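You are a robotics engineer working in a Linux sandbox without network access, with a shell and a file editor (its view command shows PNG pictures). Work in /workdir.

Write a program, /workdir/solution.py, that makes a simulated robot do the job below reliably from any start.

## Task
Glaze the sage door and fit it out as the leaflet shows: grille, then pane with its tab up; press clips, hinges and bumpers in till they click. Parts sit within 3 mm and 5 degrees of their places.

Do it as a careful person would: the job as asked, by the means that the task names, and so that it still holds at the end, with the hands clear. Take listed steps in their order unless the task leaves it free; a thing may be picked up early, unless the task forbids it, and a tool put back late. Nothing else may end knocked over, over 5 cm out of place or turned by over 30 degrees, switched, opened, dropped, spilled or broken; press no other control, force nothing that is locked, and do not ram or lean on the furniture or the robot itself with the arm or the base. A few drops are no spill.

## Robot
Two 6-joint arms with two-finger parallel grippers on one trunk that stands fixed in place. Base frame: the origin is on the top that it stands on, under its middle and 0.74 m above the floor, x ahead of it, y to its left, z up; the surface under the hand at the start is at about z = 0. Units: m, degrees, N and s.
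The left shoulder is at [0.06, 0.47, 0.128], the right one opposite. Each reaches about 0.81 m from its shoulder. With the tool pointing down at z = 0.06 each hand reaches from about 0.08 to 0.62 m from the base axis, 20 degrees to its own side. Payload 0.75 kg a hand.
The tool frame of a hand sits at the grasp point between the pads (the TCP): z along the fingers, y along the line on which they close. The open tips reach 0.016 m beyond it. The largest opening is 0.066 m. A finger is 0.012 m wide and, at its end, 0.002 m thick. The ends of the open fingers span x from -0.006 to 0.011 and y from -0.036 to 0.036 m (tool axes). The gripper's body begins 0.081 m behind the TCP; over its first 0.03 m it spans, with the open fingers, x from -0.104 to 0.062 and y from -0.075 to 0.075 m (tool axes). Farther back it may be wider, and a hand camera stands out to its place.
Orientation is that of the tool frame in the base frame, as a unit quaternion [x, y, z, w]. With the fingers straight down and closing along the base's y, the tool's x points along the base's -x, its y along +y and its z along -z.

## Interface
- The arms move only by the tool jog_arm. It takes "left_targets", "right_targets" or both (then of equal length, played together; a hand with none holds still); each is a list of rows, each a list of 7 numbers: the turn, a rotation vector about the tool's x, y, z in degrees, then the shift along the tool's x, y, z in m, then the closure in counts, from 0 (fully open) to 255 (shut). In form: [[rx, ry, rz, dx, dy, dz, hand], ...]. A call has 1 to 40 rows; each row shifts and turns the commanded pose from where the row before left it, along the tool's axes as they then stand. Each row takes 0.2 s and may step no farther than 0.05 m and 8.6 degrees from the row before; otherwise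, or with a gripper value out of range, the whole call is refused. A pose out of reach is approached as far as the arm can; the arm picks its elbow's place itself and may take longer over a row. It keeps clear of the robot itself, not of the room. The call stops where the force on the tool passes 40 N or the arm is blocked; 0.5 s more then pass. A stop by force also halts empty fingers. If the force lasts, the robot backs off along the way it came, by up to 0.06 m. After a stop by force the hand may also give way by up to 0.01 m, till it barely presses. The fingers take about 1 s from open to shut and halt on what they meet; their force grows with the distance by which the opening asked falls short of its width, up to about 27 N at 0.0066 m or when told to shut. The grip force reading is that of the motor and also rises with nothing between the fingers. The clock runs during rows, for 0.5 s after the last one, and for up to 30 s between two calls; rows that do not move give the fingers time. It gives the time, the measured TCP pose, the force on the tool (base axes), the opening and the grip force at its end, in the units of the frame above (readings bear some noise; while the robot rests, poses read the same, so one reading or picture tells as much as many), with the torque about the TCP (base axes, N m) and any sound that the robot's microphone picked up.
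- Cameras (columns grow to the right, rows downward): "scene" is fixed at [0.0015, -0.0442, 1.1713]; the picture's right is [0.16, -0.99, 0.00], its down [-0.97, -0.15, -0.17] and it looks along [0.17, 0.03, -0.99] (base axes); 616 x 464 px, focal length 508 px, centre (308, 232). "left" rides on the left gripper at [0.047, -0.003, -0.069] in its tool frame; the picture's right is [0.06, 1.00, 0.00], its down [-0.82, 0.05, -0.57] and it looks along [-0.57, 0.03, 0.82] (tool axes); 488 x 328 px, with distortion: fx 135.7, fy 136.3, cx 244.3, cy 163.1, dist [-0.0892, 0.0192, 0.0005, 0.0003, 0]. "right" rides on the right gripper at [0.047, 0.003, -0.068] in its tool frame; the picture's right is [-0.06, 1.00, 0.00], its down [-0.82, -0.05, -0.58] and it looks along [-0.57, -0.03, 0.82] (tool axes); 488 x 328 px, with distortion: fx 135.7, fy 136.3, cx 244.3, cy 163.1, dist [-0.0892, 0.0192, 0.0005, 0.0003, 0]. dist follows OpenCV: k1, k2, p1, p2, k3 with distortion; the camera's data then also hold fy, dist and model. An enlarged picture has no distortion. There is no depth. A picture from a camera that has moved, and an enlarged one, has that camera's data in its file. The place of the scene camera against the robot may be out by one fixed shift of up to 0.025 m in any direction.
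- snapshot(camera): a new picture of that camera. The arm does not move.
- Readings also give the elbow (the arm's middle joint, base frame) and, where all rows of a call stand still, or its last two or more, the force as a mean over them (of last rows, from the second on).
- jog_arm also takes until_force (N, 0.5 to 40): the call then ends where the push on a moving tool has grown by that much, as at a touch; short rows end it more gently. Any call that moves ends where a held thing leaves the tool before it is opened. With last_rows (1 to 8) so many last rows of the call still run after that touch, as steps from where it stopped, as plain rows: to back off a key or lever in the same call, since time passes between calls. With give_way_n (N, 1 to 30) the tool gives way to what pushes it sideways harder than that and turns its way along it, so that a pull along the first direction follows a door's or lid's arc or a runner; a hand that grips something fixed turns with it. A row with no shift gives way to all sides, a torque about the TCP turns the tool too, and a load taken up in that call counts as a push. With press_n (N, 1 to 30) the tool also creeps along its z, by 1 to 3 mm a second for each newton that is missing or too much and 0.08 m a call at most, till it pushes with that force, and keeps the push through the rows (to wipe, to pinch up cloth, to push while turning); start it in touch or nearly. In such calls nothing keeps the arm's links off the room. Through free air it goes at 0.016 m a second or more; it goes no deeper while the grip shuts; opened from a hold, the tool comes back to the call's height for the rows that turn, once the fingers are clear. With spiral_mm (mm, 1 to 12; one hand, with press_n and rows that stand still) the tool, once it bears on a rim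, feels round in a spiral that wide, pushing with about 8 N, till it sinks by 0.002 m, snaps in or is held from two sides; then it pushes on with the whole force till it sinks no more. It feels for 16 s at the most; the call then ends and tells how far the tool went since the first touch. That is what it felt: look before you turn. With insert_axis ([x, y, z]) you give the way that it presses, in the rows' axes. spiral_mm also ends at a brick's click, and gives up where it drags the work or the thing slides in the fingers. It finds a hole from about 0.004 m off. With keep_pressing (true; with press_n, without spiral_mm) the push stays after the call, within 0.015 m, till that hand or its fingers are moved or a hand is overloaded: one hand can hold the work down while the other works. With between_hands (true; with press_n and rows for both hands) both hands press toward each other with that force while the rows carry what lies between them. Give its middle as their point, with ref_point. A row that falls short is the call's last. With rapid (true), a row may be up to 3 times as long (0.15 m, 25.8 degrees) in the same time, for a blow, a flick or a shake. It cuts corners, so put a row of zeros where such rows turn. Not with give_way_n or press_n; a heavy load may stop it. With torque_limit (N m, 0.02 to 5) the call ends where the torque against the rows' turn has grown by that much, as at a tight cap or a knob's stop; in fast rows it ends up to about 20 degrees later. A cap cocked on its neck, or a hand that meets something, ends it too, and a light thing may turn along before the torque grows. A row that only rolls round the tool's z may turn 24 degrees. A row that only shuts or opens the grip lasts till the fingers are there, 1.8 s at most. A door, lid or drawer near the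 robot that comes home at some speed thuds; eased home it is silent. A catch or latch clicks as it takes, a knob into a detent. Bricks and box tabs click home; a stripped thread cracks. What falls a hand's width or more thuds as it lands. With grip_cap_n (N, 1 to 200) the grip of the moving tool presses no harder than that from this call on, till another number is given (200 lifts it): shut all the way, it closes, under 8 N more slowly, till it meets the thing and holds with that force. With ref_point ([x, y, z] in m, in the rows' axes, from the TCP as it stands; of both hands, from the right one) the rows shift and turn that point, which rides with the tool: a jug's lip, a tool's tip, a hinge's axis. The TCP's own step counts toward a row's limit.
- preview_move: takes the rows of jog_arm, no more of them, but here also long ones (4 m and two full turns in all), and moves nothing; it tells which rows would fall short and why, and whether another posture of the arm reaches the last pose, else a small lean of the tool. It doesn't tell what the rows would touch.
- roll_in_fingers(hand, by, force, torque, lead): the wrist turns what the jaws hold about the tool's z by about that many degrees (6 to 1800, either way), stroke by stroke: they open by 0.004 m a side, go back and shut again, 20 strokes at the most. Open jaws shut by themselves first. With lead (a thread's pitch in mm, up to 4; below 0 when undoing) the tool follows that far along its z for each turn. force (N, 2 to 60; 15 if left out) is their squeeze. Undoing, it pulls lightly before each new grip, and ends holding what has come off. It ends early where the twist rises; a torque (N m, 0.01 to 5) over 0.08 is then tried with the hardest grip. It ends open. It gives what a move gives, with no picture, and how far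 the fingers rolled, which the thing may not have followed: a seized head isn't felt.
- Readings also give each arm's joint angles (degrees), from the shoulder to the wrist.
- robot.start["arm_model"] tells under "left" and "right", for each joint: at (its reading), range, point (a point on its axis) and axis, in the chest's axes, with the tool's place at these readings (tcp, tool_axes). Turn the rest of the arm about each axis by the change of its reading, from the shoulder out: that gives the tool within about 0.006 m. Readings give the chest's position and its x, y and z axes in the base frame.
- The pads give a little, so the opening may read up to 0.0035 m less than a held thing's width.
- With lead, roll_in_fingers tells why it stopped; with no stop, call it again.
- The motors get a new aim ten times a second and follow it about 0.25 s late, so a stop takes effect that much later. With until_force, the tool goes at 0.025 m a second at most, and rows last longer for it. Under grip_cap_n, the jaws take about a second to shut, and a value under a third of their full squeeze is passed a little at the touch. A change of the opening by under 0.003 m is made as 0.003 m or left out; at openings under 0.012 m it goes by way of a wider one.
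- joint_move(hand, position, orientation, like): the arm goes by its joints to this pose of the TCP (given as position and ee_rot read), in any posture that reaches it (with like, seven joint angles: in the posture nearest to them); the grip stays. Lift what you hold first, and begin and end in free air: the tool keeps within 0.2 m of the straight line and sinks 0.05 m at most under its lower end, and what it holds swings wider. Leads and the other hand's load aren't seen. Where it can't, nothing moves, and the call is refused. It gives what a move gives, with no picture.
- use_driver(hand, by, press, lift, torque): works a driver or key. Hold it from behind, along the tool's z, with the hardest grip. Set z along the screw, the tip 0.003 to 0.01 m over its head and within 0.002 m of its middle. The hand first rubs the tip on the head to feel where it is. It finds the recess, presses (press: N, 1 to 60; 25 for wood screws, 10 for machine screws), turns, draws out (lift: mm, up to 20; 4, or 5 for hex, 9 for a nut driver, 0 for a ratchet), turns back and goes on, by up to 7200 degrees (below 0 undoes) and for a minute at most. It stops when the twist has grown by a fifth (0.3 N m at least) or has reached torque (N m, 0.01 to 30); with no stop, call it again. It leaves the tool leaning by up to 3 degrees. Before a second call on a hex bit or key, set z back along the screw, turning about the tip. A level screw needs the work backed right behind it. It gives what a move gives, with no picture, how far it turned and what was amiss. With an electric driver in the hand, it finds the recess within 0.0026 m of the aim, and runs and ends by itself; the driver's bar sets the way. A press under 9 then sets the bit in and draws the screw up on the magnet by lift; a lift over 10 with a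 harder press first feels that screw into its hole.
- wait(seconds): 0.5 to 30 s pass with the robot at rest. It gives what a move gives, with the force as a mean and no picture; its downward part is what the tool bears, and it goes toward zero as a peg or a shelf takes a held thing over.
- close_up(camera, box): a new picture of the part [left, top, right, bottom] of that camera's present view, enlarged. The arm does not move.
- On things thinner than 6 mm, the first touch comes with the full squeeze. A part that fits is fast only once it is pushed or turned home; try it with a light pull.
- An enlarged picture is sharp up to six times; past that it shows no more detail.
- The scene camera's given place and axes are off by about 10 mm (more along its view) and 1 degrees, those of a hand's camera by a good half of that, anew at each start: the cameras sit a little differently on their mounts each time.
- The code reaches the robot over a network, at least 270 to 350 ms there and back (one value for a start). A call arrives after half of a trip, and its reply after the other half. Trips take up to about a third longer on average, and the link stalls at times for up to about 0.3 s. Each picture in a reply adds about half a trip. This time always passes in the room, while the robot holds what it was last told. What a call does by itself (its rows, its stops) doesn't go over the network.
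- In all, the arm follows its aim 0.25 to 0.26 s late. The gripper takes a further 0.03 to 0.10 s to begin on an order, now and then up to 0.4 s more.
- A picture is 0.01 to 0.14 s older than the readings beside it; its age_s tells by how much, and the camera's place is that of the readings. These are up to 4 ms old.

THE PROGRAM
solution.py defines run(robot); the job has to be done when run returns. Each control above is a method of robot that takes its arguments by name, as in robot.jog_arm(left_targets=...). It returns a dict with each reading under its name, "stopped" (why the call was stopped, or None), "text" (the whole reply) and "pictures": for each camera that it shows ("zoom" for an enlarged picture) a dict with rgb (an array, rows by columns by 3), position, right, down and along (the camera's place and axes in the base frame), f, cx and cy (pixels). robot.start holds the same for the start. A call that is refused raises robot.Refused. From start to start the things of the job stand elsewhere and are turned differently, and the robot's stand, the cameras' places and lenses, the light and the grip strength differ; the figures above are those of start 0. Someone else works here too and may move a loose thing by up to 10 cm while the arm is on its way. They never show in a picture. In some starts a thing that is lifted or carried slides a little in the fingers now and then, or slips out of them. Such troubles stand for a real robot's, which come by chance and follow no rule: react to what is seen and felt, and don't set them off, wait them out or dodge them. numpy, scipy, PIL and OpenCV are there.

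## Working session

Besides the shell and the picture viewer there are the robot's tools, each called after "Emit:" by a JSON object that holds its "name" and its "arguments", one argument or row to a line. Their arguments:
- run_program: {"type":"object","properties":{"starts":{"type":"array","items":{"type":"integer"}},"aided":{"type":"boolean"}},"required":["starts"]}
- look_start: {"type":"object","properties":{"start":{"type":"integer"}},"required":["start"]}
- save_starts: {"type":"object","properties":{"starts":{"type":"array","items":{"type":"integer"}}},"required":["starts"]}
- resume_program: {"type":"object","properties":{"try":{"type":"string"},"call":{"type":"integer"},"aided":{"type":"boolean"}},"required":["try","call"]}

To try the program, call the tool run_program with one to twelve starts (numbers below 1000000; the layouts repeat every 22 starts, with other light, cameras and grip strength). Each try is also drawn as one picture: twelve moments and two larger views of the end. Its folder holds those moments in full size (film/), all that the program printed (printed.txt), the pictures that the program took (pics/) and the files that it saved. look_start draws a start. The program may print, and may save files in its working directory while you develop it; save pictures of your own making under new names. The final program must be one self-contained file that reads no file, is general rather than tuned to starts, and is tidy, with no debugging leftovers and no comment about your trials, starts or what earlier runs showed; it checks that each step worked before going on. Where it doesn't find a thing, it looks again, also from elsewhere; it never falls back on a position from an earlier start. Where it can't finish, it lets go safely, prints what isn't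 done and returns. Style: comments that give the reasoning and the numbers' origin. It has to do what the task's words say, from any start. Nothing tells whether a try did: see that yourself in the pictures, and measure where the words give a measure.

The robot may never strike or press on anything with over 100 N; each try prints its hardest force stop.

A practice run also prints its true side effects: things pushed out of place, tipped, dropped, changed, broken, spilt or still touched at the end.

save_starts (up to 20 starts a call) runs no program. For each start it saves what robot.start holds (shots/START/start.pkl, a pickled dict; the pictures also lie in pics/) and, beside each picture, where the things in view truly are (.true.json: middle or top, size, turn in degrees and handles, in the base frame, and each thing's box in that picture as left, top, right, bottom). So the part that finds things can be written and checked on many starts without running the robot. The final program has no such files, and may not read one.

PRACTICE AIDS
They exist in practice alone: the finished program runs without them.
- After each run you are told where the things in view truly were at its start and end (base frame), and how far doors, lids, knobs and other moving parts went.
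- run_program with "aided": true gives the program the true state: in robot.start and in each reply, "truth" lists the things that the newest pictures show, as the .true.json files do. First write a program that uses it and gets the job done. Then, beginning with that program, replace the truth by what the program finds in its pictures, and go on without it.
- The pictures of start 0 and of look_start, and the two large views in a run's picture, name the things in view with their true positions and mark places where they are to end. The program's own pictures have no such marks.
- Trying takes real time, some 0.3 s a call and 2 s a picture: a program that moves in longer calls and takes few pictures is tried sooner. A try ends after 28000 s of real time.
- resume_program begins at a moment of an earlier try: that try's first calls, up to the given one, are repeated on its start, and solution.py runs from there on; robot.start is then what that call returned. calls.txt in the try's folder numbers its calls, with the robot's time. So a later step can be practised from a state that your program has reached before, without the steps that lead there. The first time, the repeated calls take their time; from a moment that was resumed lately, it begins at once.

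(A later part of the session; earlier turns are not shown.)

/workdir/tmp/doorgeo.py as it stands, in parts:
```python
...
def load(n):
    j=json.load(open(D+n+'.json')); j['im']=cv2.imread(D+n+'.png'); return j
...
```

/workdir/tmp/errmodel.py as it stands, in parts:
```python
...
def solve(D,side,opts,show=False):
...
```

View /workdir/tmp/a.png

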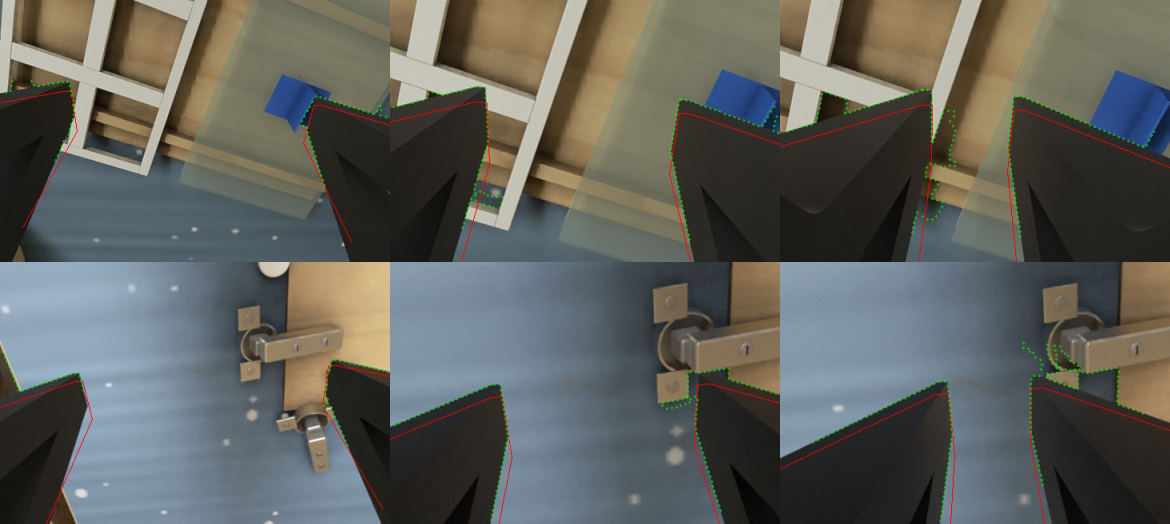

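```bash
cd /workdir; mkdir -p src; cat > src/a_geometry.py <<'E'
import cv2
import numpy as np

X, Y, Z = np.eye(3)
DOWN = np.diag([-1.0, 1.0, -1.0])      # tool axes with the fingers straight down


class Trouble(Exception):
    """A step did not work; the text says what was seen or felt."""


# ---------------------------------------------------------------- geometry
# Poses are 4 x 4 matrices. Lengths are in m; angles are in radians unless named degrees.

def rot(vector):
    return cv2.Rodrigues(np.asarray(vector, float))[0]


def rotvec(R):
    half = np.array([R[2, 1] - R[1, 2], R[0, 2] - R[2, 0], R[1, 0] - R[0, 1]]) / 2
    if np.trace(R) > 2.999:             # OpenCV rounds tiny turns to nothing
        return half
    return cv2.Rodrigues(np.ascontiguousarray(R))[0].ravel()


def pose(R=np.eye(3), p=(0, 0, 0)):
    T = np.eye(4)
    T[:3, :3], T[:3, 3] = R, p
    return T


def shift(*p):
    return pose(p=np.ravel(p))


def turn(axis, degrees):
    return pose(rot(np.asarray(axis) * np.radians(degrees)))


def inv(T):
    return pose(T[:3, :3].T, -T[:3, :3].T @ T[:3, 3])


def apply(T, points):
    return np.asarray(points) @ T[:3, :3].T + T[:3, 3]


def stepped(T, x):
    """T shifted by x[:3] and turned by x[3:], both in its own axes."""
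    return T @ pose(rot(x[3:]), x[:3])


def step_between(A, B):
    """The x for which stepped(A, x) is B."""
    D = inv(A) @ B
    return np.r_[D[:3, 3], rotvec(D[:3, :3])]


def blend(A, B, share):
    return stepped(A, step_between(A, B) * share)


def norm(v):
    return float(np.linalg.norm(v))


def unit(v):
    return np.asarray(v, float) / max(norm(v), 1e-12)


def cross(a, b):
    return np.array([a[1] * b[2] - a[2] * b[1], a[2] * b[0] - a[0] * b[2], a[0] * b[1] - a[1] * b[0]])


def angle_about(axis, a, b):
    """The turn about axis that takes a toward b."""
    return np.arctan2(axis @ cross(a, b), a @ b - (a @ axis) * (b @ axis))


def degrees_between(a, b):
    return float(np.degrees(np.arccos(np.clip(unit(a) @ unit(b), -1, 1))))


def heading(v):
    return float(np.degrees(np.arctan2(v[1], v[0])))


def wrapped(a):
    return (a + np.pi) % (2 * np.pi) - np.pi


def spread(mm, degrees):
    """Standard deviations of a pose (3 shifts, 3 turns), from mm and degrees."""
    return np.r_[np.broadcast_to(mm, 3) / 1000.0, np.radians(np.broadcast_to(degrees, 3))]


def quaternion_matrix(q):
    q = unit(q) * (1 if q[3] >= 0 else -1)
    return rot(unit(q[:3]) * 2 * np.arctan2(norm(q[:3]), q[3]))
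E
cat > src/b_fit.py <<'E'


# ---------------------------------------------------------------- pictures and edge fitting

class View:
    """An enlarged, hence undistorted, picture with the pose of its camera."""

    def __init__(self, picture, camera):
        self.rgb = cv2.GaussianBlur(picture["rgb"].astype(np.float32), (0, 0), 0.6)
        self.f = picture["f"]
        self.centre = np.array([picture["cx"], picture["cy"]]) - 0.5
        self.camera = camera
        self.hidden = np.zeros(self.rgb.shape[:2], np.uint8)    # 1 where the fingers or a load block the view

    def pixels(self, points, T=np.eye(4)):
        """Where points of a thing at pose T show in the picture."""
        q = apply(inv(self.camera) @ T, points)
        return q[..., :2] / np.maximum(q[..., 2:], 1e-3) * self.f + self.centre

    def on_level(self, pixel, z):
        """The point at height z that a pixel shows."""
        ray = self.camera[:3, :3] @ np.r_[(np.asarray(pixel) - self.centre) / self.f, 1]
        return self.camera[:3, 3] + ray * (z - self.camera[2, 3]) / min(ray[2], -1e-3)

    def sample(self, image, uv):
        uv = np.clip(uv, -9e3, 9e3).astype(np.float32)
        return cv2.remap(image, uv[..., 0], uv[..., 1], cv2.INTER_LINEAR, borderMode=cv2.BORDER_REPLICATE)

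    def shows(self, uv, margin=2):
        rows, columns = self.hidden.shape
        inside = (uv > margin).all(-1) & (uv < [columns - 1 - margin, rows - 1 - margin]).all(-1)
        at = np.where(inside[..., None], uv, 0).round().astype(int)
        return inside & (self.hidden[at[..., 1], at[..., 0]] == 0)

    def outline(self, points, T=np.eye(4), grow=0):
        """A mask of the convex outline of some points."""
        mask = np.zeros_like(self.hidden)
        hull = cv2.convexHull(np.clip(self.pixels(points, T), -9e3, 9e3).round().astype(np.int32))
        cv2.fillConvexPoly(mask, hull, 1)
        if grow:
            cv2.polylines(mask, [hull], True, 1, 2 * grow)
        return mask

    def hide(self, points, T=np.eye(4), grow=3):
        self.hidden |= self.outline(points, T, grow)

    def top_view(self, image, centre, half, cell):
        """The level plane through centre, laid flat with rows along x; and where that is seen."""
        x, y = (np.arange(-h, h + cell / 2, cell) for h in half)
        grid = np.stack(np.meshgrid(x, y, [0.0], indexing="ij"), -1)[:, :, 0] + centre
        uv = self.pixels(grid)
        return self.sample(image, uv), self.shows(uv), grid


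def line(a, b, gap=0.003):
    """Points along an edge, each with the edge's direction: rows of 6 numbers."""
    a, b = np.array(a, float), np.array(b, float)
    count = max(2, round(norm(b - a) / gap))
    share = (np.arange(count)[:, None] + 0.5) / count
    return np.hstack([a + share * (b - a), np.tile(unit(b - a), (count, 1))])


def ring(centre, radius, count):
    a = (np.arange(count) + 0.5) * 2 * np.pi / count
    return np.c_[centre + radius * np.c_[np.cos(a), np.sin(a), 0 * a], -np.sin(a), np.cos(a), 0 * a]


def sides(hx, hy, z, centre=(0, 0), gap=0.004):
    """The four edges of a level rectangle, anticlockwise from the one that faces +x."""
    corners = [(centre[0] + a * hx, centre[1] + b * hy, z) for a, b in ((1, -1), (1, 1), (-1, 1), (-1, -1))]
    return [line(corners[k], corners[(k + 1) % 4], gap) for k in range(4)]


class Fit:
    """A fitted pose, its information matrix, and the share and count of edge points that agree."""

    def __init__(self, T, information=np.zeros((6, 6)), share=0.0, count=0):
        self.T, self.information, self.share, self.count = T, information, share, count


def edges_near(view, image, edges, T, reach, least):
    """Looks across each edge of a model for brightness steps within reach pixels.

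    A colour image gives steps of any kind; a one-channel image only rises toward the inside of
    an anticlockwise outline. Returns the points, their pixels and normals, and each step's
    offset and strength."""
    uv = view.pixels(edges[:, :3], T)
    along = view.pixels(edges[:, :3] + 1e-4 * edges[:, 3:], T) - uv
    normal = along[:, ::-1] * [1, -1] / (np.linalg.norm(along, axis=1, keepdims=True) + 1e-12)
    seen = view.shows(uv)
    points, uv, normal = edges[seen, :3], uv[seen], normal[seen]
    if len(points) < 4:
        return None
    offsets = np.arange(-reach - 1, reach + 1.01, 0.5)
    path = uv[:, None] + offsets[:, None] * normal[:, None]
    profile = view.sample(image, path)
    slope = profile[:, 2:] - profile[:, :-2]
    if image.ndim == 3:
        slope = np.linalg.norm(slope, axis=2)
    a, b, c = slope[:, :-2], slope[:, 1:-1], slope[:, 2:]
    peak = (b > a) & (b >= c) & (b > least) & view.shows(path[:, 2:-2], 1)
    where = offsets[2:-2] + peak * 0.25 * (a - c) / np.minimum(a - 2 * b + c, -1e-6)
    return points, uv, normal, where, np.where(peak, np.minimum(b, 8 * least), 0)


def fit_edges(views, model, T, prior, reaches, feature=None, least=4.0, expected=None):
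    """Moves pose T till the edges of model(eye) lie on steps in the views.

    prior holds the standard deviations about the expected pose. The search narrows through
    reaches (pixels); stray steps get little weight (Cauchy), and as neighbouring points share
    their errors, four count as one."""
    expected = T if expected is None else expected
    stiffness = np.diag(1 / prior ** 2)
    images = [feature(view) if feature else view.rgb for view in views]
    for reach in reaches:
        found = [(view, edges_near(view, image, model(apply(inv(T), view.camera[:3, 3])), T, reach, least))
                 for view, image in zip(views, images)]
        found = [(view, *steps) for view, steps in found if steps]
        if not found:
            return Fit(T)
        for _ in range(3):
            information, pull, agree = np.zeros((6, 6)), np.zeros(6), []
            for view, points, uv, normal, where, strength in found:
                relative = inv(view.camera) @ T
                q = apply(relative, points)
                off = where - ((view.pixels(points, T) - uv) * normal).sum(1)[:, None]
                merit = strength * np.exp(-0.5 * (off / (0.6 * reach)) ** 2)
                hit = merit.max(1) > 0
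                off = off[np.arange(len(off)), merit.argmax(1)] * hit
                per_metre = np.c_[normal, -(normal * q[:, :2]).sum(1) / q[:, 2]] * view.f / q[:, 2:]
                per_metre = per_metre @ relative[:3, :3]
                J = np.c_[per_metre, np.cross(points, per_metre)]
                weight = hit / (1 + (off / max(0.3, reach / 4)) ** 2) / max(0.3, reach / 3) ** 2 / 4
                information += J.T @ (J * weight[:, None])
                pull += J.T @ (weight * off)
                agree.append(hit & (abs(off) < max(0.8, reach / 2)))
            T = stepped(T, np.linalg.solve(information + stiffness, pull - stiffness @ step_between(expected, T)))
    agree = np.concatenate(agree)
    return Fit(T, information, float(agree.mean()), int(agree.sum()))
E
cat > src/c_door.py <<'E'


# ---------------------------------------------------------------- the door
# Measured in close-ups. Origin: the middle of its upper face; x runs toward the hinge side.

DOOR_TOP = 0.050                        # its upper face over the table
DOOR_HALF = (0.120, 0.165)
DOOR_THICK = 0.020
REBATE_HALF = (0.0728, 0.1178)
REBATE_DEEP = 0.012
WINDOW_HALF = (0.0648, 0.1098)
JIG_HALF = (0.146, 0.191)
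CLIP_HOLES = [(0.0795, 0.0), (0.0, 0.1245), (0.0, -0.1245), (-0.0795, 0.0)]
CUP_HOLES = [(0.0975, 0.100), (0.0975, -0.100)]
BUMPER_HOLES = [(-0.103, 0.148), (-0.103, -0.148)]
DOOR_FACE = np.vstack(
    sides(*DOOR_HALF, 0) + sides(*REBATE_HALF, 0)
    + sides(0.011, 0.025, 0, (-0.100, -0.055))                                   # the blue label
    + [ring((*c, 0), 0.0029, 12) for c in CLIP_HOLES] + [ring((*c, 0), 0.0025, 12) for c in BUMPER_HOLES]
    + [ring((*c, 0), 0.0177, 24) for c in CUP_HOLES]
    + [ring((0.088, c[1] + side, 0), 0.0042, 12) for c in CUP_HOLES for side in (-0.024, 0.024)])


def door_face(eye):
    return DOOR_FACE


def door_outline(eye):
    """The border of all that is green, which takes in whichever walls face the eye."""
    edges = []
    for k, out in enumerate((X, Y, -X, -Y)):
        far = eye @ out
        edges.append(sides(*DOOR_HALF, -DOOR_THICK if far > DOOR_HALF[k % 2] else 0)[k])
        if far < WINDOW_HALF[k % 2]:
            inner = sides(*WINDOW_HALF, -DOOR_THICK)[k]
        elif (far - REBATE_HALF[k % 2]) * REBATE_DEEP > eye[2] * (REBATE_HALF[0] - WINDOW_HALF[0]):
            inner = sides(*REBATE_HALF, 0)[k]
        else:
            inner = sides(*WINDOW_HALF, -REBATE_DEEP)[k]
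        edges.append(inner * [1, 1, 1, -1, -1, -1])
    return np.vstack(edges)


def sage(view):
    """0 to 100: greener than wood (redder) and than the table (bluer)."""
    r, g, b = cv2.split(view.rgb)
    green = np.minimum((g - r) / (g + r + 10) + 0.03, (g - b) / (g + b + 10) - 0.02)
    return cv2.GaussianBlur(np.clip(green * 20, 0, 1) * 100, (0, 0), 1)


def search_frame(view, image, inside, guess, reach, turns, cell=0.004):
    """Slides and turns a flat pattern over a view of the level of pose guess.

    inside(x, y) is +1 where the image should be 100, -1 where it should be 0, else 0.
    Returns the best pose and its score, which is 1 for a full match."""
    size = 0.24
    flat, seen, grid = view.top_view(image, guess[:3, 3], np.add(reach, [size, size]), cell)
    flat = ((flat / 50 - 1) * seen).astype(np.float32)
    steps = round(size / cell)
    x, y = np.meshgrid(*[np.arange(-steps, steps + 1) * cell] * 2, indexing="ij")
    best = (guess, -1.0)
    for degrees in turns:
        R = turn(Z, degrees + heading(guess[:3, 0]))[:3, :3]
        pattern = inside(R[0, 0] * x + R[1, 0] * y, R[0, 1] * x + R[1, 1] * y).astype(np.float32)
        pattern = np.where(pattern > 0, 0.5 / (pattern > 0).sum(), 0.5 * pattern / (pattern < 0).sum())
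        score = cv2.matchTemplate(flat, pattern.astype(np.float32), cv2.TM_CCORR)
        i, j = np.unravel_index(score.argmax(), score.shape)
        if score[i, j] > best[1]:
            best = (pose(R, grid[i + steps, j + steps]), float(score[i, j]))
    return best


def door_pattern(x, y):
    def within(half, more=0.0):
        return (abs(x) < half[0] + more) & (abs(y) < half[1] + more)
    frame = within(DOOR_HALF) & ~within(WINDOW_HALF)
    return 2.0 * frame - (within(DOOR_HALF, 0.025) & ~within(WINDOW_HALF, -0.025))


def fit_door(view, guess, rough):
    """The door's pose in a view; rough if the guess may be centimetres and degrees off."""
    prior, start = spread(1.5, 0.4), guess
    if rough:
        prior = spread(25, 4)
        start = search_frame(view, sage(view), door_pattern, guess, (0.05, 0.05), range(-9, 10, 3))[0]
        start = fit_edges([view], door_outline, start, prior, (20, 14, 10, 7, 5), sage, 10, guess).T
    return fit_edges([view], door_face, start, prior, (4, 3, 2, 1.5, 1), expected=guess)
E
cat > src/e_arm.py <<'E'


# ---------------------------------------------------------------- the arms

JOINTS = [0, 1, 3, 4, 5, 6]             # the third of the seven reported joints is a dummy
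FRICTION = np.radians([0.12, 0.45, 0.40, 0.17, 0.20, 0.17])     # how far each joint trails its command
OPEN = 0.066
TIP = np.array([0.0035, 0.0, 0.0158])   # the middle of the fingertips in the tool frame
# The cameras' stated mounts, averaged over many pictures.
MOUNTS = {"left": pose(rot(np.radians([-28.10, -26.49, 83.61])), (0.04703, -0.00283, -0.06853)),
          "right": pose(rot(np.radians([-26.88, -28.57, 90.19])), (0.04703, 0.00283, -0.06853))}
# One finger's outline as its camera sees it, with y counted from the gripping face.
FINGER = np.array([(0.0163, 0.0197, -0.0242), (0.0085, 0.0015, 0.0158), (0.0085, 0, 0.0158),
                   (-0.0015, 0, 0.0158), (-0.0156, 0.0040, -0.0242)])
# What makes an arm's readings wrong, with standard deviations: six joint zeros, four joints'
# sag per N m, the shift and the lean of its foot, and the shift and the turn of its camera.
ERRORS = np.r_[np.radians([1, 1, 1, 2.5, 2.5, 2.5]), np.radians([0.1, 0.15, 0.4, 0.4]),
               0.006, 0.006, 0.002, np.radians([0.4, 0.4]), spread(7, 0.6)]


def hand_pose(tip, yaw, tilt=0.0):
    """The tool with its fingertips at tip. At yaw 0 the camera is on the robot's side of the
    fingers; a tilt above 0 lowers the camera and points the fingers away from it."""
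    return shift(tip) @ turn(Z, yaw) @ pose(DOWN) @ turn(Y, -tilt) @ shift(-TIP)


def finger_outline(width, side):
    return (FINGER + [0, width / 2, 0]) * [1, side, 1]


class Arm:
    """One arm: its kinematics, the model of its errors, its moves and its camera.

    "Read" poses are those that the robot reports and obeys; all others are true poses."""

    def __init__(self, robot, side):
        self.robot, self.side = robot, side
        model, chest = robot.start["arm_model"][side], np.array(robot.start["chest position"])
        self.zero = np.radians(model["at"])[JOINTS]
        self.limits = np.radians(model["range"])[JOINTS]
        self.axes = np.array([unit(model["axis"][k]) for k in JOINTS])
        self.points = np.array(model["point"])[JOINTS] + chest
        self.home = pose(rot(rotvec(np.array(model["tool_axes"]).T)), model["tcp"] + chest)
        self.shoulder = self.points[1]
        self.errors = np.zeros(len(ERRORS))
        self.offsets = []               # pictures and readings disagree by a fixed millimetre or so
        self.lag = np.zeros(6)          # how far each joint's command is ahead of the joint
        self.closure = 0
        self.heard = ""
        self.note(robot.start)

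    # Kinematics.

    def chain(self, q):
        """The tool's pose, and each joint's axis and place, at joint angles q."""
        R, p, axes, points = np.eye(3), np.zeros(3), [], []
        for axis, point, angle in zip(self.axes, self.points, q - self.zero):
            axes.append(R @ axis)
            points.append(R @ point + p)
            R = R @ rot(axis * angle)
            p = points[-1] - R @ point
        return pose(R, p) @ self.home, np.array(axes), np.array(points)

    def joints_for(self, T):
        """Joint angles for a read pose, elbow up and wrist bent down; None if it is too far."""
        a, G = self.axes, T @ inv(self.home)
        upper, fore = self.points[2] - self.shoulder, self.points[4] - self.points[2]
        wrist = apply(G, self.points[4]) - self.shoulder
        cosine = (wrist @ wrist - upper @ upper - fore @ fore) / (2 * norm(upper) * norm(fore))
        if cosine > 0.999:
            return None
        waist = angle_about(a[0], upper + fore, wrist)
        bend = angle_about(a[2], upper, fore)
        elbow = np.sign(bend) * np.arccos(max(cosine, -1)) - bend
        lift = angle_about(a[1], upper + rot(a[2] * elbow) @ fore, rot(-a[0] * waist) @ wrist)
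        rest = (rot(a[0] * waist) @ rot(a[1] * lift) @ rot(a[2] * elbow)).T @ G[:3, :3]
        bend = angle_about(a[4], a[3], a[5])
        pitch = np.sign(bend) * np.arccos(np.clip(a[3] @ rest @ a[5], -1, 1)) - bend
        roll = angle_about(a[3], rot(a[4] * pitch) @ a[5], rest @ a[5])
        spin = angle_about(a[5], a[4], (rot(a[3] * roll) @ rot(a[4] * pitch)).T @ rest @ a[4])
        return wrapped(self.zero + [waist, lift, elbow, roll, pitch, spin])

    def margin(self, q):
        """Degrees left to the nearest joint limit, or to a stretched elbow or a straight wrist."""
        if q is None:
            return -99.0
        left = np.degrees(np.minimum(q - self.limits[:, 0], self.limits[:, 1] - q))
        return float(min(left.min(), np.degrees(q[2]) - 18, np.degrees(q[4]) - 15))

    # From readings to the truth and back.

    def deviation(self, q):
        """The motion from the read to the true tool at q, and what each error adds to it, as
        a shift of the origin and a turn."""
        tool, axes, points = self.chain(q)
        # Rough masses (kg) of upper arm, forearm and hand, for the torque that bends each joint.
        loads = [(1, (points[1] + points[2]) / 2, 0.8), (3, (points[2] + points[4]) / 2, 0.75),
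                 (4, (points[4] + tool[:3, 3]) / 2, 0.75)]
        torque = np.array([sum(-9.8 * mass * axes[k] @ cross(centre - points[k], Z)
                               for last, centre, mass in loads if last >= k) for k in range(1, 5)])
        e = self.errors
        foot = shift(self.shoulder + e[10:13]) @ pose(rot([e[13], e[14], 0])) @ shift(-self.shoulder)
        bent, axes, points = self.chain(q + e[:6] + np.r_[0, e[6:10] * torque, 0])
        joints = np.c_[np.cross(points, axes), axes].T
        leans = np.array([np.r_[cross(self.shoulder, axis), axis] for axis in (X, Y)]).T
        return foot @ bent @ inv(tool), np.c_[joints, joints[:, 1:5] * torque, np.eye(6)[:, :3], leans]

    def mount(self):
        stated = MOUNTS[self.side]
        return pose(rot(self.errors[18:]) @ stated[:3, :3], stated[:3, 3] + self.errors[15:18])

    @property
    def pose(self):
        return self.deviation(self.q)[0] @ self.read

    def aim(self, T):
        """The joint readings at which the tool is truly at T; None if it is too far."""
        q = self.joints_for(T)
        for _ in range(2):
            if q is not None:
                q = self.joints_for(inv(self.deviation(q)[0]) @ T)
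        return q

    # Moves.

    def note(self, reply):
        def reading(name):
            return np.array(reply[f"{self.side}_{name}"], float)
        self.read = pose(quaternion_matrix(reading("ee_rot")), reading("position"))
        self.q = np.radians(reading("joint angles"))[JOINTS]
        self.width = float(reading("width"))
        self.force = reading("mean force" if f"{self.side}_mean force" in reply else "ft_force")

    def here(self):
        """The joint angles worked out from the read pose, which is finer than their own readings."""
        q = self.joints_for(self.read)
        return self.q if q is None or abs(q - self.q).max() > 0.05 else q

    def jog(self, poses, **options):
        """Commands the changes from each of these poses to the next. Returns why it stopped, or None."""
        rows = []
        for a, b in zip(poses, poses[1:]):
            x = step_between(a, b)
            rows.append([*np.degrees(x[3:]).round(4).tolist(), *x[:3].round(6).tolist(), self.closure])
        for first in range(0, len(rows), 40):
            reply = self.robot.jog_arm(**{f"{self.side}_targets": rows[first:first + 40]}, **options)
            self.note(reply)
            self.heard += "".join(f"{value} " for name, value in reply.items() if "sound" in name or "heard" in name)
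            if reply["stopped"]:
                return reply["stopped"]
        return None

    def follow(self, path, rest=1, **options):
        """Goes through the joint angles in path. Each joint that has to move is commanded
        beyond its goal by its friction; the others are relaxed, so that they don't creep."""
        start = self.here()
        way = np.clip((path[-1] - ([start] + path)[max(len(path) - 3, 0)]) / (0.15 * FRICTION), -1, 1)
        lag = FRICTION * way
        shares = np.minimum(np.arange(1, len(path) + 1) / min(len(path), 2), 1)
        commands = [start + self.lag] + [q + self.lag + (lag - self.lag) * s for q, s in zip(path, shares)]
        poses = [self.chain(q)[0] for q in commands]
        stopped = self.jog(poses + poses[-1:] * rest, **options)
        self.lag = np.zeros(6) if stopped else np.clip(commands[-1] - self.here(), -FRICTION, FRICTION)
        return stopped

    def line_to(self, T, step=0.02, degrees=5.0):
        """Joint angles along the straight way to T."""
        start = self.pose
        x = step_between(start, T)
        count = int(max(norm(x[:3]) / step, np.degrees(norm(x[3:])) / degrees)) + 1
        path = [self.aim(blend(start, T, (k + 1) / count)) for k in range(count)]
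        if any(q is None for q in path) or abs(np.diff([self.q] + path, axis=0)).max() > 1:
            raise Trouble(f"the {self.side} arm can't reach along that line")
        return path

    def move(self, T, step=0.02, degrees=5.0, **options):
        return self.follow(self.line_to(T, step, degrees), **options)

    def swing_path(self, start, goal, step=0.03):
        """Joint angles along the straight way in joint space, starting and ending gently."""
        share = np.linspace(0, 1, 25)
        tools = [self.chain(start + (goal - start) * s)[0] for s in share]
        steps = [step_between(a, b) for a, b in zip(tools, tools[1:])]
        rows = np.r_[0, np.cumsum([max(norm(x[:3]) / step, np.degrees(norm(x[3:])) / 7) + 1e-6 for x in steps])]
        speeds = np.ones(int(rows[-1]) + 2)
        speeds[[0, -1]] = 0.5
        marks = np.cumsum(speeds) / speeds.sum() * rows[-1]
        return [start + (goal - start) * s for s in np.interp(marks, rows, share)]

    def settle(self, T, within=0.0006, point=TIP, tries=6):
        """Corrects the pose till this point of the tool is near enough its goal. Every move
        scatters by about 0.6 mm, so it may take a few."""
        for _ in range(tries):
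            miss = apply(T, point) - apply(self.pose, point)
            if norm(miss * [1, 1, 0.6]) < within and np.degrees(norm(step_between(self.pose, T)[3:])) < 0.7:
                return True
            self.move(T, 0.01)
        return False

    def grip(self, width, **options):
        self.closure = int(np.clip(round(255 * (1 - width / OPEN)), 0, 255))
        self.jog([np.eye(4)] * 2, **options)

    # The camera.

    def look(self, at=None, half=0.05, box=(94, 0, 394, 200)):
        """A picture that spans half to either side of the point at, or else this box of pixels."""
        if at is not None:
            q = apply(inv(self.pose @ self.mount()), at)
            flat = q[:2] / max(q[2], 0.01)
            r2 = min(flat @ flat, 3.0)
            # The lens as stated: 135.7 px, barrel distortion, 488 x 328 px; 6 times is the sharp limit.
            centre = flat * (1 - 0.0892 * r2 + 0.0192 * r2 * r2) * 135.7 + (244.3, 163.1)
            size = np.clip(135.7 * half / max(q[2], 0.01), 27.5, 150) * np.array([488 / 328, 1])
            centre = np.clip(centre, size, (488, 328) - size)
            box = [*(centre - size), *(centre + size)]
        picture = self.robot.close_up(camera=self.side, box=[round(b) for b in box])["pictures"]["zoom"]
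        axes = np.array([picture["right"], picture["down"], picture["along"]]).T
        read = pose(rot(rotvec(axes)), picture["position"]) @ inv(MOUNTS[self.side])
        self.offsets.append(read[:3, 3] - self.read[:3, 3])
        self.read = shift(-np.median(self.offsets, axis=0)) @ read
        view = View(picture, self.pose @ self.mount())
        view.arm, view.q, view.read, view.width = self, self.q, self.read, self.width
        self.hide_fingers(view)
        return view

    def hide_fingers(self, view):
        """Masks each finger from its tip to the picture's corner."""
        view.hidden[:] = 0
        tool = view.camera @ inv(self.mount())
        for side in (-1, 1):
            uv = view.pixels(finger_outline(view.width, side), tool)
            ends = [uv[k] + 9 * (uv[k] - uv[near]) for k, near in ((4, 3), (0, 1))]
            corner = np.vstack([uv, ends[0], ends[0] + ends[1] - uv[2], ends[1]]).round().astype(np.int32)
            cv2.fillPoly(view.hidden, [corner], 1)
            cv2.polylines(view.hidden, [corner], True, 1, 7)
E
cat > src/f_calibration.py <<'E'


# ---------------------------------------------------------------- calibration

def darkness(view):
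    return -60 * np.log(view.rgb.max(2) + 15)


def fit_fingers(view):
    """The tool's pose in a view, from the outline of the two black fingertips."""
    edges = []
    for side in (-1, 1):
        corners = finger_outline(view.width, side)[::-side]
        edges += [line(a, b, 0.0008 if norm(a - b) < 0.02 else 0.002) for a, b in zip(corners, corners[1:])]
    edges = np.vstack(edges)
    edges = edges[edges[:, 2] > -0.004]
    tool = view.camera @ inv(view.arm.mount())
    view.hidden[:] = 0
    # The mount may be 15 mm off, so first try a grid of shifts for the best contrast across the outline.
    along = view.pixels(edges[:, :3] + 1e-4 * edges[:, 3:], tool) - view.pixels(edges[:, :3], tool)
    inward = 7 * along[:, ::-1] * [1, -1] / np.linalg.norm(along, axis=1, keepdims=True)
    shifts = np.mgrid[-8:9, -8:9, -8:9].reshape(3, -1).T * 0.002
    uv = view.pixels(edges[:, :3] + shifts[:, None], tool)
    dark = darkness(view)
    contrast = np.clip(view.sample(dark, uv + inward) - view.sample(dark, uv - inward), -40, 40) * view.shows(uv)
    start = tool @ shift(shifts[contrast.sum(1).argmax()])
    return fit_edges([view], lambda eye: edges, start, spread(10, 1), (10, 6, 4, 2, 1.5), darkness, 3, tool)


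class Calibration:
    """Finds both arms' errors and the door's place by least squares over all sightings of the
    door and of the fingers. Near the door that leaves about 0.3 mm and 0.1 degrees."""

    def __init__(self, arms, door):
        self.arms, self.door = arms, door
        self.sightings = []
        self.covariance = None

    def add(self, view, fit, fingers=False):
        # The model is not exact, which limits how much one sighting may count.
        floor = spread(0.05, 0.1) if fingers else spread(0.3, 0.08)
        covariance = np.linalg.inv(fit.information + np.diag(1 / spread(100, 30) ** 2)) * 4 + np.diag(floor ** 2)
        self.sightings.append((view.arm, view.q, view.read, inv(view.camera) @ fit.T,
                               np.linalg.inv(covariance), fingers))
        for _ in range(3):
            self.improve()

    def improve(self):
        size = len(ERRORS)
        errors = np.concatenate([arm.errors for arm in self.arms])
        information = np.diag(np.r_[np.tile(1 / ERRORS ** 2, 2), 1, 1, 1])
        pull = np.r_[-errors / np.tile(ERRORS, 2) ** 2, 0, 0, 0]
        for arm, q, read, seen, weight, fingers in self.sightings:
            deviation, effects = arm.deviation(q)
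            tool = deviation @ read
            camera = tool @ arm.mount()
            thing = camera @ seen
            mount = np.zeros((6, 6))
            mount[:3, :3] = mount[3:, 3:] = tool[:3, :3]
            mount[:3, 3:] = np.cross(camera[:3, 3], tool[:3, :3].T).T
            effects = np.c_[effects * (not fingers), mount]
            effects[:3] += np.cross(effects[3:].T, thing[:3, 3]).T
            J = np.zeros((6, 2 * size + 3))
            first = self.arms.index(arm) * size
            J[:, first:first + size] = effects
            if not fingers:
                J[:, -3:] = -np.eye(6)[:, [0, 1, 5]]
            J = np.kron(np.eye(2), thing[:3, :3].T) @ J
            miss = step_between(thing, tool if fingers else self.door)
            weight = weight / (1 + miss @ weight @ miss / 25)       # a wrong sighting counts little
            information += J.T @ weight @ J
            pull += J.T @ weight @ miss
        change = np.linalg.solve(information, pull)
        for k, arm in enumerate(self.arms):
            arm.errors = arm.errors + change[k * size:(k + 1) * size]
        self.door = shift(change[-3], change[-2], 0) @ self.door @ pose(rot(Z * change[-1]))
E
cat > build.py <<'E'
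import sys,glob
parts=sorted(glob.glob('src/*.py'))
s=''.join(open(p).read() for p in parts)
open('lib.py','w').write(s)
for extra in sys.argv[1:]: s+='\n\n'+open(extra).read()
open('solution.py','w').write(s)
compile(s,'solution.py','exec')
E
python3 build.py; cat > tmp/test_cal.py <<'E'
import sys,pickle,time; sys.path[:0]=['.']
from lib import *
np.set_printoptions(precision=2,suppress=True,linewidth=200)
class Fake:
    def close_up(s,**k): return {'pictures':{'zoom':s.pic}}
for run in ('007_start9','007_start12','007_start14'):
    D=pickle.load(open(f'runs/{run}/log.pkl','rb')); rb=Fake(); rb.start=pickle.load(open(f'shots/{run.split("start")[1]}/start.pkl','rb'))
    arms=[Arm(rb,h) for h in('left','right')]; cal=Calibration(arms,shift(D['door'][0]+.01,D['door'][1]-.01,.05)); t=time.time()
    for a in arms:
        n=0;s=''
        for l in D['log']:
            if l['side']!=a.side or l['tag']=='small': continue
            a.note(l['r']); rb.pic=l['pic']; v=a.look()
            assert abs(a.joints_for(a.chain(a.q)[0])-a.q).max()<.005,(a.joints_for(a.chain(a.q)[0])-a.q)
            if l['tag']=='finger':
                f=fit_fingers(v); cal.add(v,f,True); s+=' F%.2f'%f.share
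            else:
                f=fit_door(v,cal.door,n<6); e=step_between(cal.door,f.T); s+=' [%.2f %.1f %.2f]'%(f.share,norm(e[:3])*1e3,np.degrees(norm(e[3:])))
                if f.share>.6: cal.add(v,f); n+=1
        print(a.side,s); print('   ',np.degrees(a.errors[:10]),a.errors[10:13]*1e3,a.errors[15:18]*1e3,np.degrees(a.errors[18:]))
    print(cal.door[:3,3]*1e3,heading(cal.door[:3,0]),time.time()-t)
E
python3 tmp/test_cal.py
```

```text
left  F0.11 F0.06 F0.22 [1.00 22.2 3.91] [1.00 20.2 2.61] [0.70 16.6 2.85] [1.00 18.6 5.04] [1.00 8.0 3.51] [1.00 18.4 6.33] [0.22 1.7 0.39] [0.41 1.6 0.87] [0.30 0.8 0.08] [0.44 0.7 0.69] [0.48 1.3 0.18] [0.23 1.7 0.50] [0.28 1.1 0.16] [0.53 1.2 1.05] [0.34 2.9 0.54] [0.23 0.4 0.42] [0.22 0.6 0.29] [0.48 2.5 1.18] [0.37 0.9 0.54] [0.69 1.6 0.40] [0.97 2.3 1.86] [0.29 2.6 0.31]
    [ 0.08 -1.24 -0.86 -1.    1.05 -3.45  0.05  0.03 -0.02 -0.01] [ 0.    0.   -0.84] [-11.72 -15.38   1.57] [-2.46  1.28 -0.65]
right  F0.07 F0.13 F0.13 [0.99 22.8 5.33] [0.85 31.2 1.02] [0.98 11.5 1.54] [0.95 17.6 1.53] [0.99 2.6 1.73] [1.00 9.5 2.99] [0.25 2.4 0.53] [0.56 1.4 1.43] [0.23 2.2 0.27] [0.52 2.4 0.44] [0.24 0.8 0.30] [0.12 1.1 0.23] [0.15 1.3 0.18] [0.22 0.5 0.15] [0.12 0.5 0.14] [0.50 2.3 0.83] [0.21 1.7 0.46] [0.76 3.1 0.75] [0.13 0.9 0.27] [0.37 2.2 0.45] [0.35 1.8 1.18] [0.20 1.4 0.65]
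    [-2.34  1.3  -1.22  0.13  0.86 -0.81 -0.05 -0.06 -0.96 -0.4 ] [ 0.17  5.85 -4.8 ] [-12.16   6.24 -13.56] [0.95 1.11 0.73]
[360.22  43.94  50.  ] 0.6691524756726575 1.274888038635254
left  F0.25 F0.33 F0.21 [0.98 19.7 1.41] [0.99 9.6 1.71] [0.71 21.9 3.65] [0.94 10.3 0.72] [1.00 11.6 1.13] [0.95 10.3 1.80] [0.89 2.5 0.47] [0.19 0.4 0.07] [0.76 3.5 0.65] [0.96 3.6 0.96] [0.93 1.6 0.24] [0.94 1.2 0.23] [0.38 2.3 0.62] [0.40 2.4 0.62] [0.38 1.2 0.25] [0.51 1.6 0.37] [0.57 2.3 0.98] [0.95 0.6 0.26] [0.96 1.9 0.68] [0.98 1.2 0.41] [0.95 2.7 0.68] [0.51 2.6 0.23]
    [-0.06 -0.33 -0.46 -1.23  3.4  -0.56 -0.03  0.   -0.59 -0.14] [ 0.    0.   -5.37] [-0.82 10.56 -7.23] [ 1.55  1.19 -0.32]
right  F0.05 F0.19 F0.25 [0.75 7.7 4.06] [0.42 22.7 0.80] [0.67 20.0 0.83] [0.87 15.3 0.43] [0.78 6.5 1.35] [0.95 9.0 0.78] [0.83 9.1 0.98] [0.11 0.6 0.17] [0.42 2.9 0.30] [0.29 1.5 0.54] [0.24 1.4 0.22] [0.37 1.5 0.29] [0.59 3.6 0.29] [0.66 1.3 0.44] [0.46 1.8 0.28] [0.14 0.7 0.13] [0.33 3.4 0.19] [0.29 2.0 0.68] [0.24 1.8 0.36] [0.58 1.3 0.31] [0.31 2.7 0.38] [0.15 0.7 0.14]
    [-0.96  0.46 -1.87  1.5   1.97  0.97  0.21 -0.13  0.81  0.68] [1.74 0.32 0.07] [9.9  1.88 9.81] [-0.6   0.23  0.29]
[281.58  -1.98  50.  ] 0.6625347618793601 1.53922438621521
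left  F0.34 F0.11 F0.20 [0.60 33.8 5.80] [0.98 13.4 6.00] [0.58 13.5 1.47] [1.00 3.4 0.29] [1.00 22.8 0.73] [0.83 28.1 0.88] [0.97 21.9 1.06] [0.45 20.1 1.86] [0.60 21.5 2.35] [0.95 13.5 0.91] [0.31 3.4 0.51] [0.23 0.5 0.10] [0.19 1.4 0.11] [0.35 1.3 0.38] [0.22 2.2 0.23] [0.27 2.6 0.47] [0.26 1.3 0.52] [0.92 3.4 0.20] [0.37 2.4 0.97] [0.26 1.3 0.15] [0.66 4.9 0.76] [0.31 3.2 0.63]
    [-0.08 -0.53  0.43 -5.49 -4.57  0.5   0.21  0.04 -0.18  0.04] [-0.  -0.  -2.1] [-15.91 -12.33  -3.76] [ 0.38  1.15 -1.7 ]
right  F0.08 F0.14 F0.18 [1.00 19.1 4.86] [0.68 30.3 3.28] [1.00 6.0 1.05] [0.91 25.9 2.03] [1.00 6.1 1.45] [0.99 15.5 2.23] [0.30 1.3 0.35] [0.36 1.8 0.70] [0.94 4.3 1.32] [0.53 2.1 0.25] [0.44 0.4 0.71] [0.22 1.7 0.20] [0.53 0.8 0.34] [0.26 2.0 0.17] [0.15 0.7 0.33] [0.56 2.0 1.13] [0.32 1.8 0.26] [0.87 3.2 0.65] [0.33 1.9 0.20] [0.67 2.2 1.21] [0.59 1.8 0.97] [0.97 4.2 0.61]
    [-0.72  0.91 -0.77  1.46 -1.8  -3.11 -0.17 -0.1   0.64  0.36] [  5.72 -11.35   5.09] [-9.13 15.37 12.47] [ 2.7  -0.2  -0.27]
[353.78  53.11  50.  ] -0.03284612998891934 1.4256210327148438
```

```bash
cd /workdir && ls -la . src tmp runs && cat build.py
```

```text
.:
total 112
drwxr-xr-x  8 agent agent  4096 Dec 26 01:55 .
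drwxr-xr-x 22 root  root   4096 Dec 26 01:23 ..
-rw-r--r--  1 agent agent   242 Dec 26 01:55 build.py
-rw-r--r--  1 agent agent  2664 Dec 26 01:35 exp_cal.py
-rw-r--r--  1 agent agent 29568 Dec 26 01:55 lib.py
-rw-r--r--  1 agent agent   747 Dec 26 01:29 mont.py
drwxr-xr-x  2 agent agent  4096 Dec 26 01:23 pics
drwxr-xr-x 11 agent agent  4096 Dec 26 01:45 runs
drwxr-xr-x 24 agent agent  4096 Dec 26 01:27 shots
-rw-r--r--  1 agent agent 29568 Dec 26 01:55 solution.py
drwxr-xr-x  2 agent agent  4096 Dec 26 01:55 src
drwxr-xr-x  3 agent agent  4096 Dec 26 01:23 start0
drwxr-xr-x  2 agent agent  4096 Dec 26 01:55 tmp

runs:
total 44
drwxr-xr-x 11 agent agent 4096 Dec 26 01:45 .
drwxr-xr-x  8 agent agent 4096 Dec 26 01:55 ..
drwxr-xr-x  3 agent agent 4096 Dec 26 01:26 002_start1
drwxr-xr-x  4 agent agent 4096 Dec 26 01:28 004_start12
drwxr-xr-x  4 agent agent 4096 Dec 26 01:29 005_start12
drwxr-xr-x  4 agent agent 4096 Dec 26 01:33 006_start12
drwxr-xr-x  4 agent agent 4096 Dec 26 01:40 007_start12
drwxr-xr-x  4 agent agent 4096 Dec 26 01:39 007_start14
drwxr-xr-x  4 agent agent 4096 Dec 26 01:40 007_start9
drwxr-xr-x  4 agent agent 4096 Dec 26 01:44 008_start9
drwxr-xr-x  4 agent agent 4096 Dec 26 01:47 009_start9

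src:
total 44
drwxr-xr-x 2 agent agent  4096 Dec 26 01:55 .
drwxr-xr-x 8 agent agent  4096 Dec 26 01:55 ..
-rw-r--r-- 1 agent agent  2431 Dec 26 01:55 a_geometry.py
-rw-r--r-- 1 agent agent  6957 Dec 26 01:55 b_fit.py
-rw-r--r-- 1 agent agent  3950 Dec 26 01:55 c_door.py
-rw-r--r-- 1 agent agent 12474 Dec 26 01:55 e_arm.py
-rw-r--r-- 1 agent agent  3756 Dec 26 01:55 f_calibration.py

tmp:
total 17772
drwxr-xr-x 2 agent agent    4096 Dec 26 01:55 .
drwxr-xr-x 8 agent agent    4096 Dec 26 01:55 ..
-rw-r--r-- 1 agent agent 1330268 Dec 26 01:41 007_start12.pkl
-rw-r--r-- 1 agent agent 1349182 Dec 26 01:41 007_start14.pkl
-rw-r--r-- 1 agent agent 1381725 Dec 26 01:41 007_start9.pkl
-rw-r--r-- 1 agent agent  725089 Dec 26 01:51 a.png
-rw-r--r-- 1 agent agent     719 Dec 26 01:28 alltruth.py
-rw-r--r-- 1 agent agent 1993316 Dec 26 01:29 b.png
-rw-r--r-- 1 agent agent 1368467 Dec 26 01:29 c.png
-rw-r--r-- 1 agent agent    1696 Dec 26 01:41 calfit.py
-rw-r--r-- 1 agent agent     791 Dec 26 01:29 cams.py
-rw-r--r-- 1 agent agent    1982 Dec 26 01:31 doorgeo.py
-rw-r--r-- 1 agent agent    3558 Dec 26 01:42 errmodel.py
-rw-r--r-- 1 agent agent     809 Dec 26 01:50 fing.py
-rw-r--r-- 1 agent agent     876 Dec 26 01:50 fing2.py
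-rw-r--r-- 1 agent agent    3379 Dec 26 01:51 fing3.py
-rw-r--r-- 1 agent agent    1205 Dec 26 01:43 lag.py
-rw-r--r-- 1 agent agent     654 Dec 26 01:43 lag2.py
-rw-r--r-- 1 agent agent 2780125 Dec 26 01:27 m0.png
-rw-r--r-- 1 agent agent 2759356 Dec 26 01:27 m1.png
-rw-r--r-- 1 agent agent 2622538 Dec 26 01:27 m2.png
-rw-r--r-- 1 agent agent 1787527 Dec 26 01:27 m3.png
-rw-r--r-- 1 agent agent    1327 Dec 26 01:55 test_cal.py
-rw-r--r-- 1 agent agent   19788 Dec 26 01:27 truth.txt
-rw-r--r-- 1 agent agent    3787 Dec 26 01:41 vis0.py
import sys,glob
parts=sorted(glob.glob('src/*.py'))
s=''.join(open(p).read() for p in parts)
open('lib.py','w').write(s)
for extra in sys.argv[1:]: s+='\n\n'+open(extra).read()
open('solution.py','w').write(s)
compile(s,'solution.py','exec')
```

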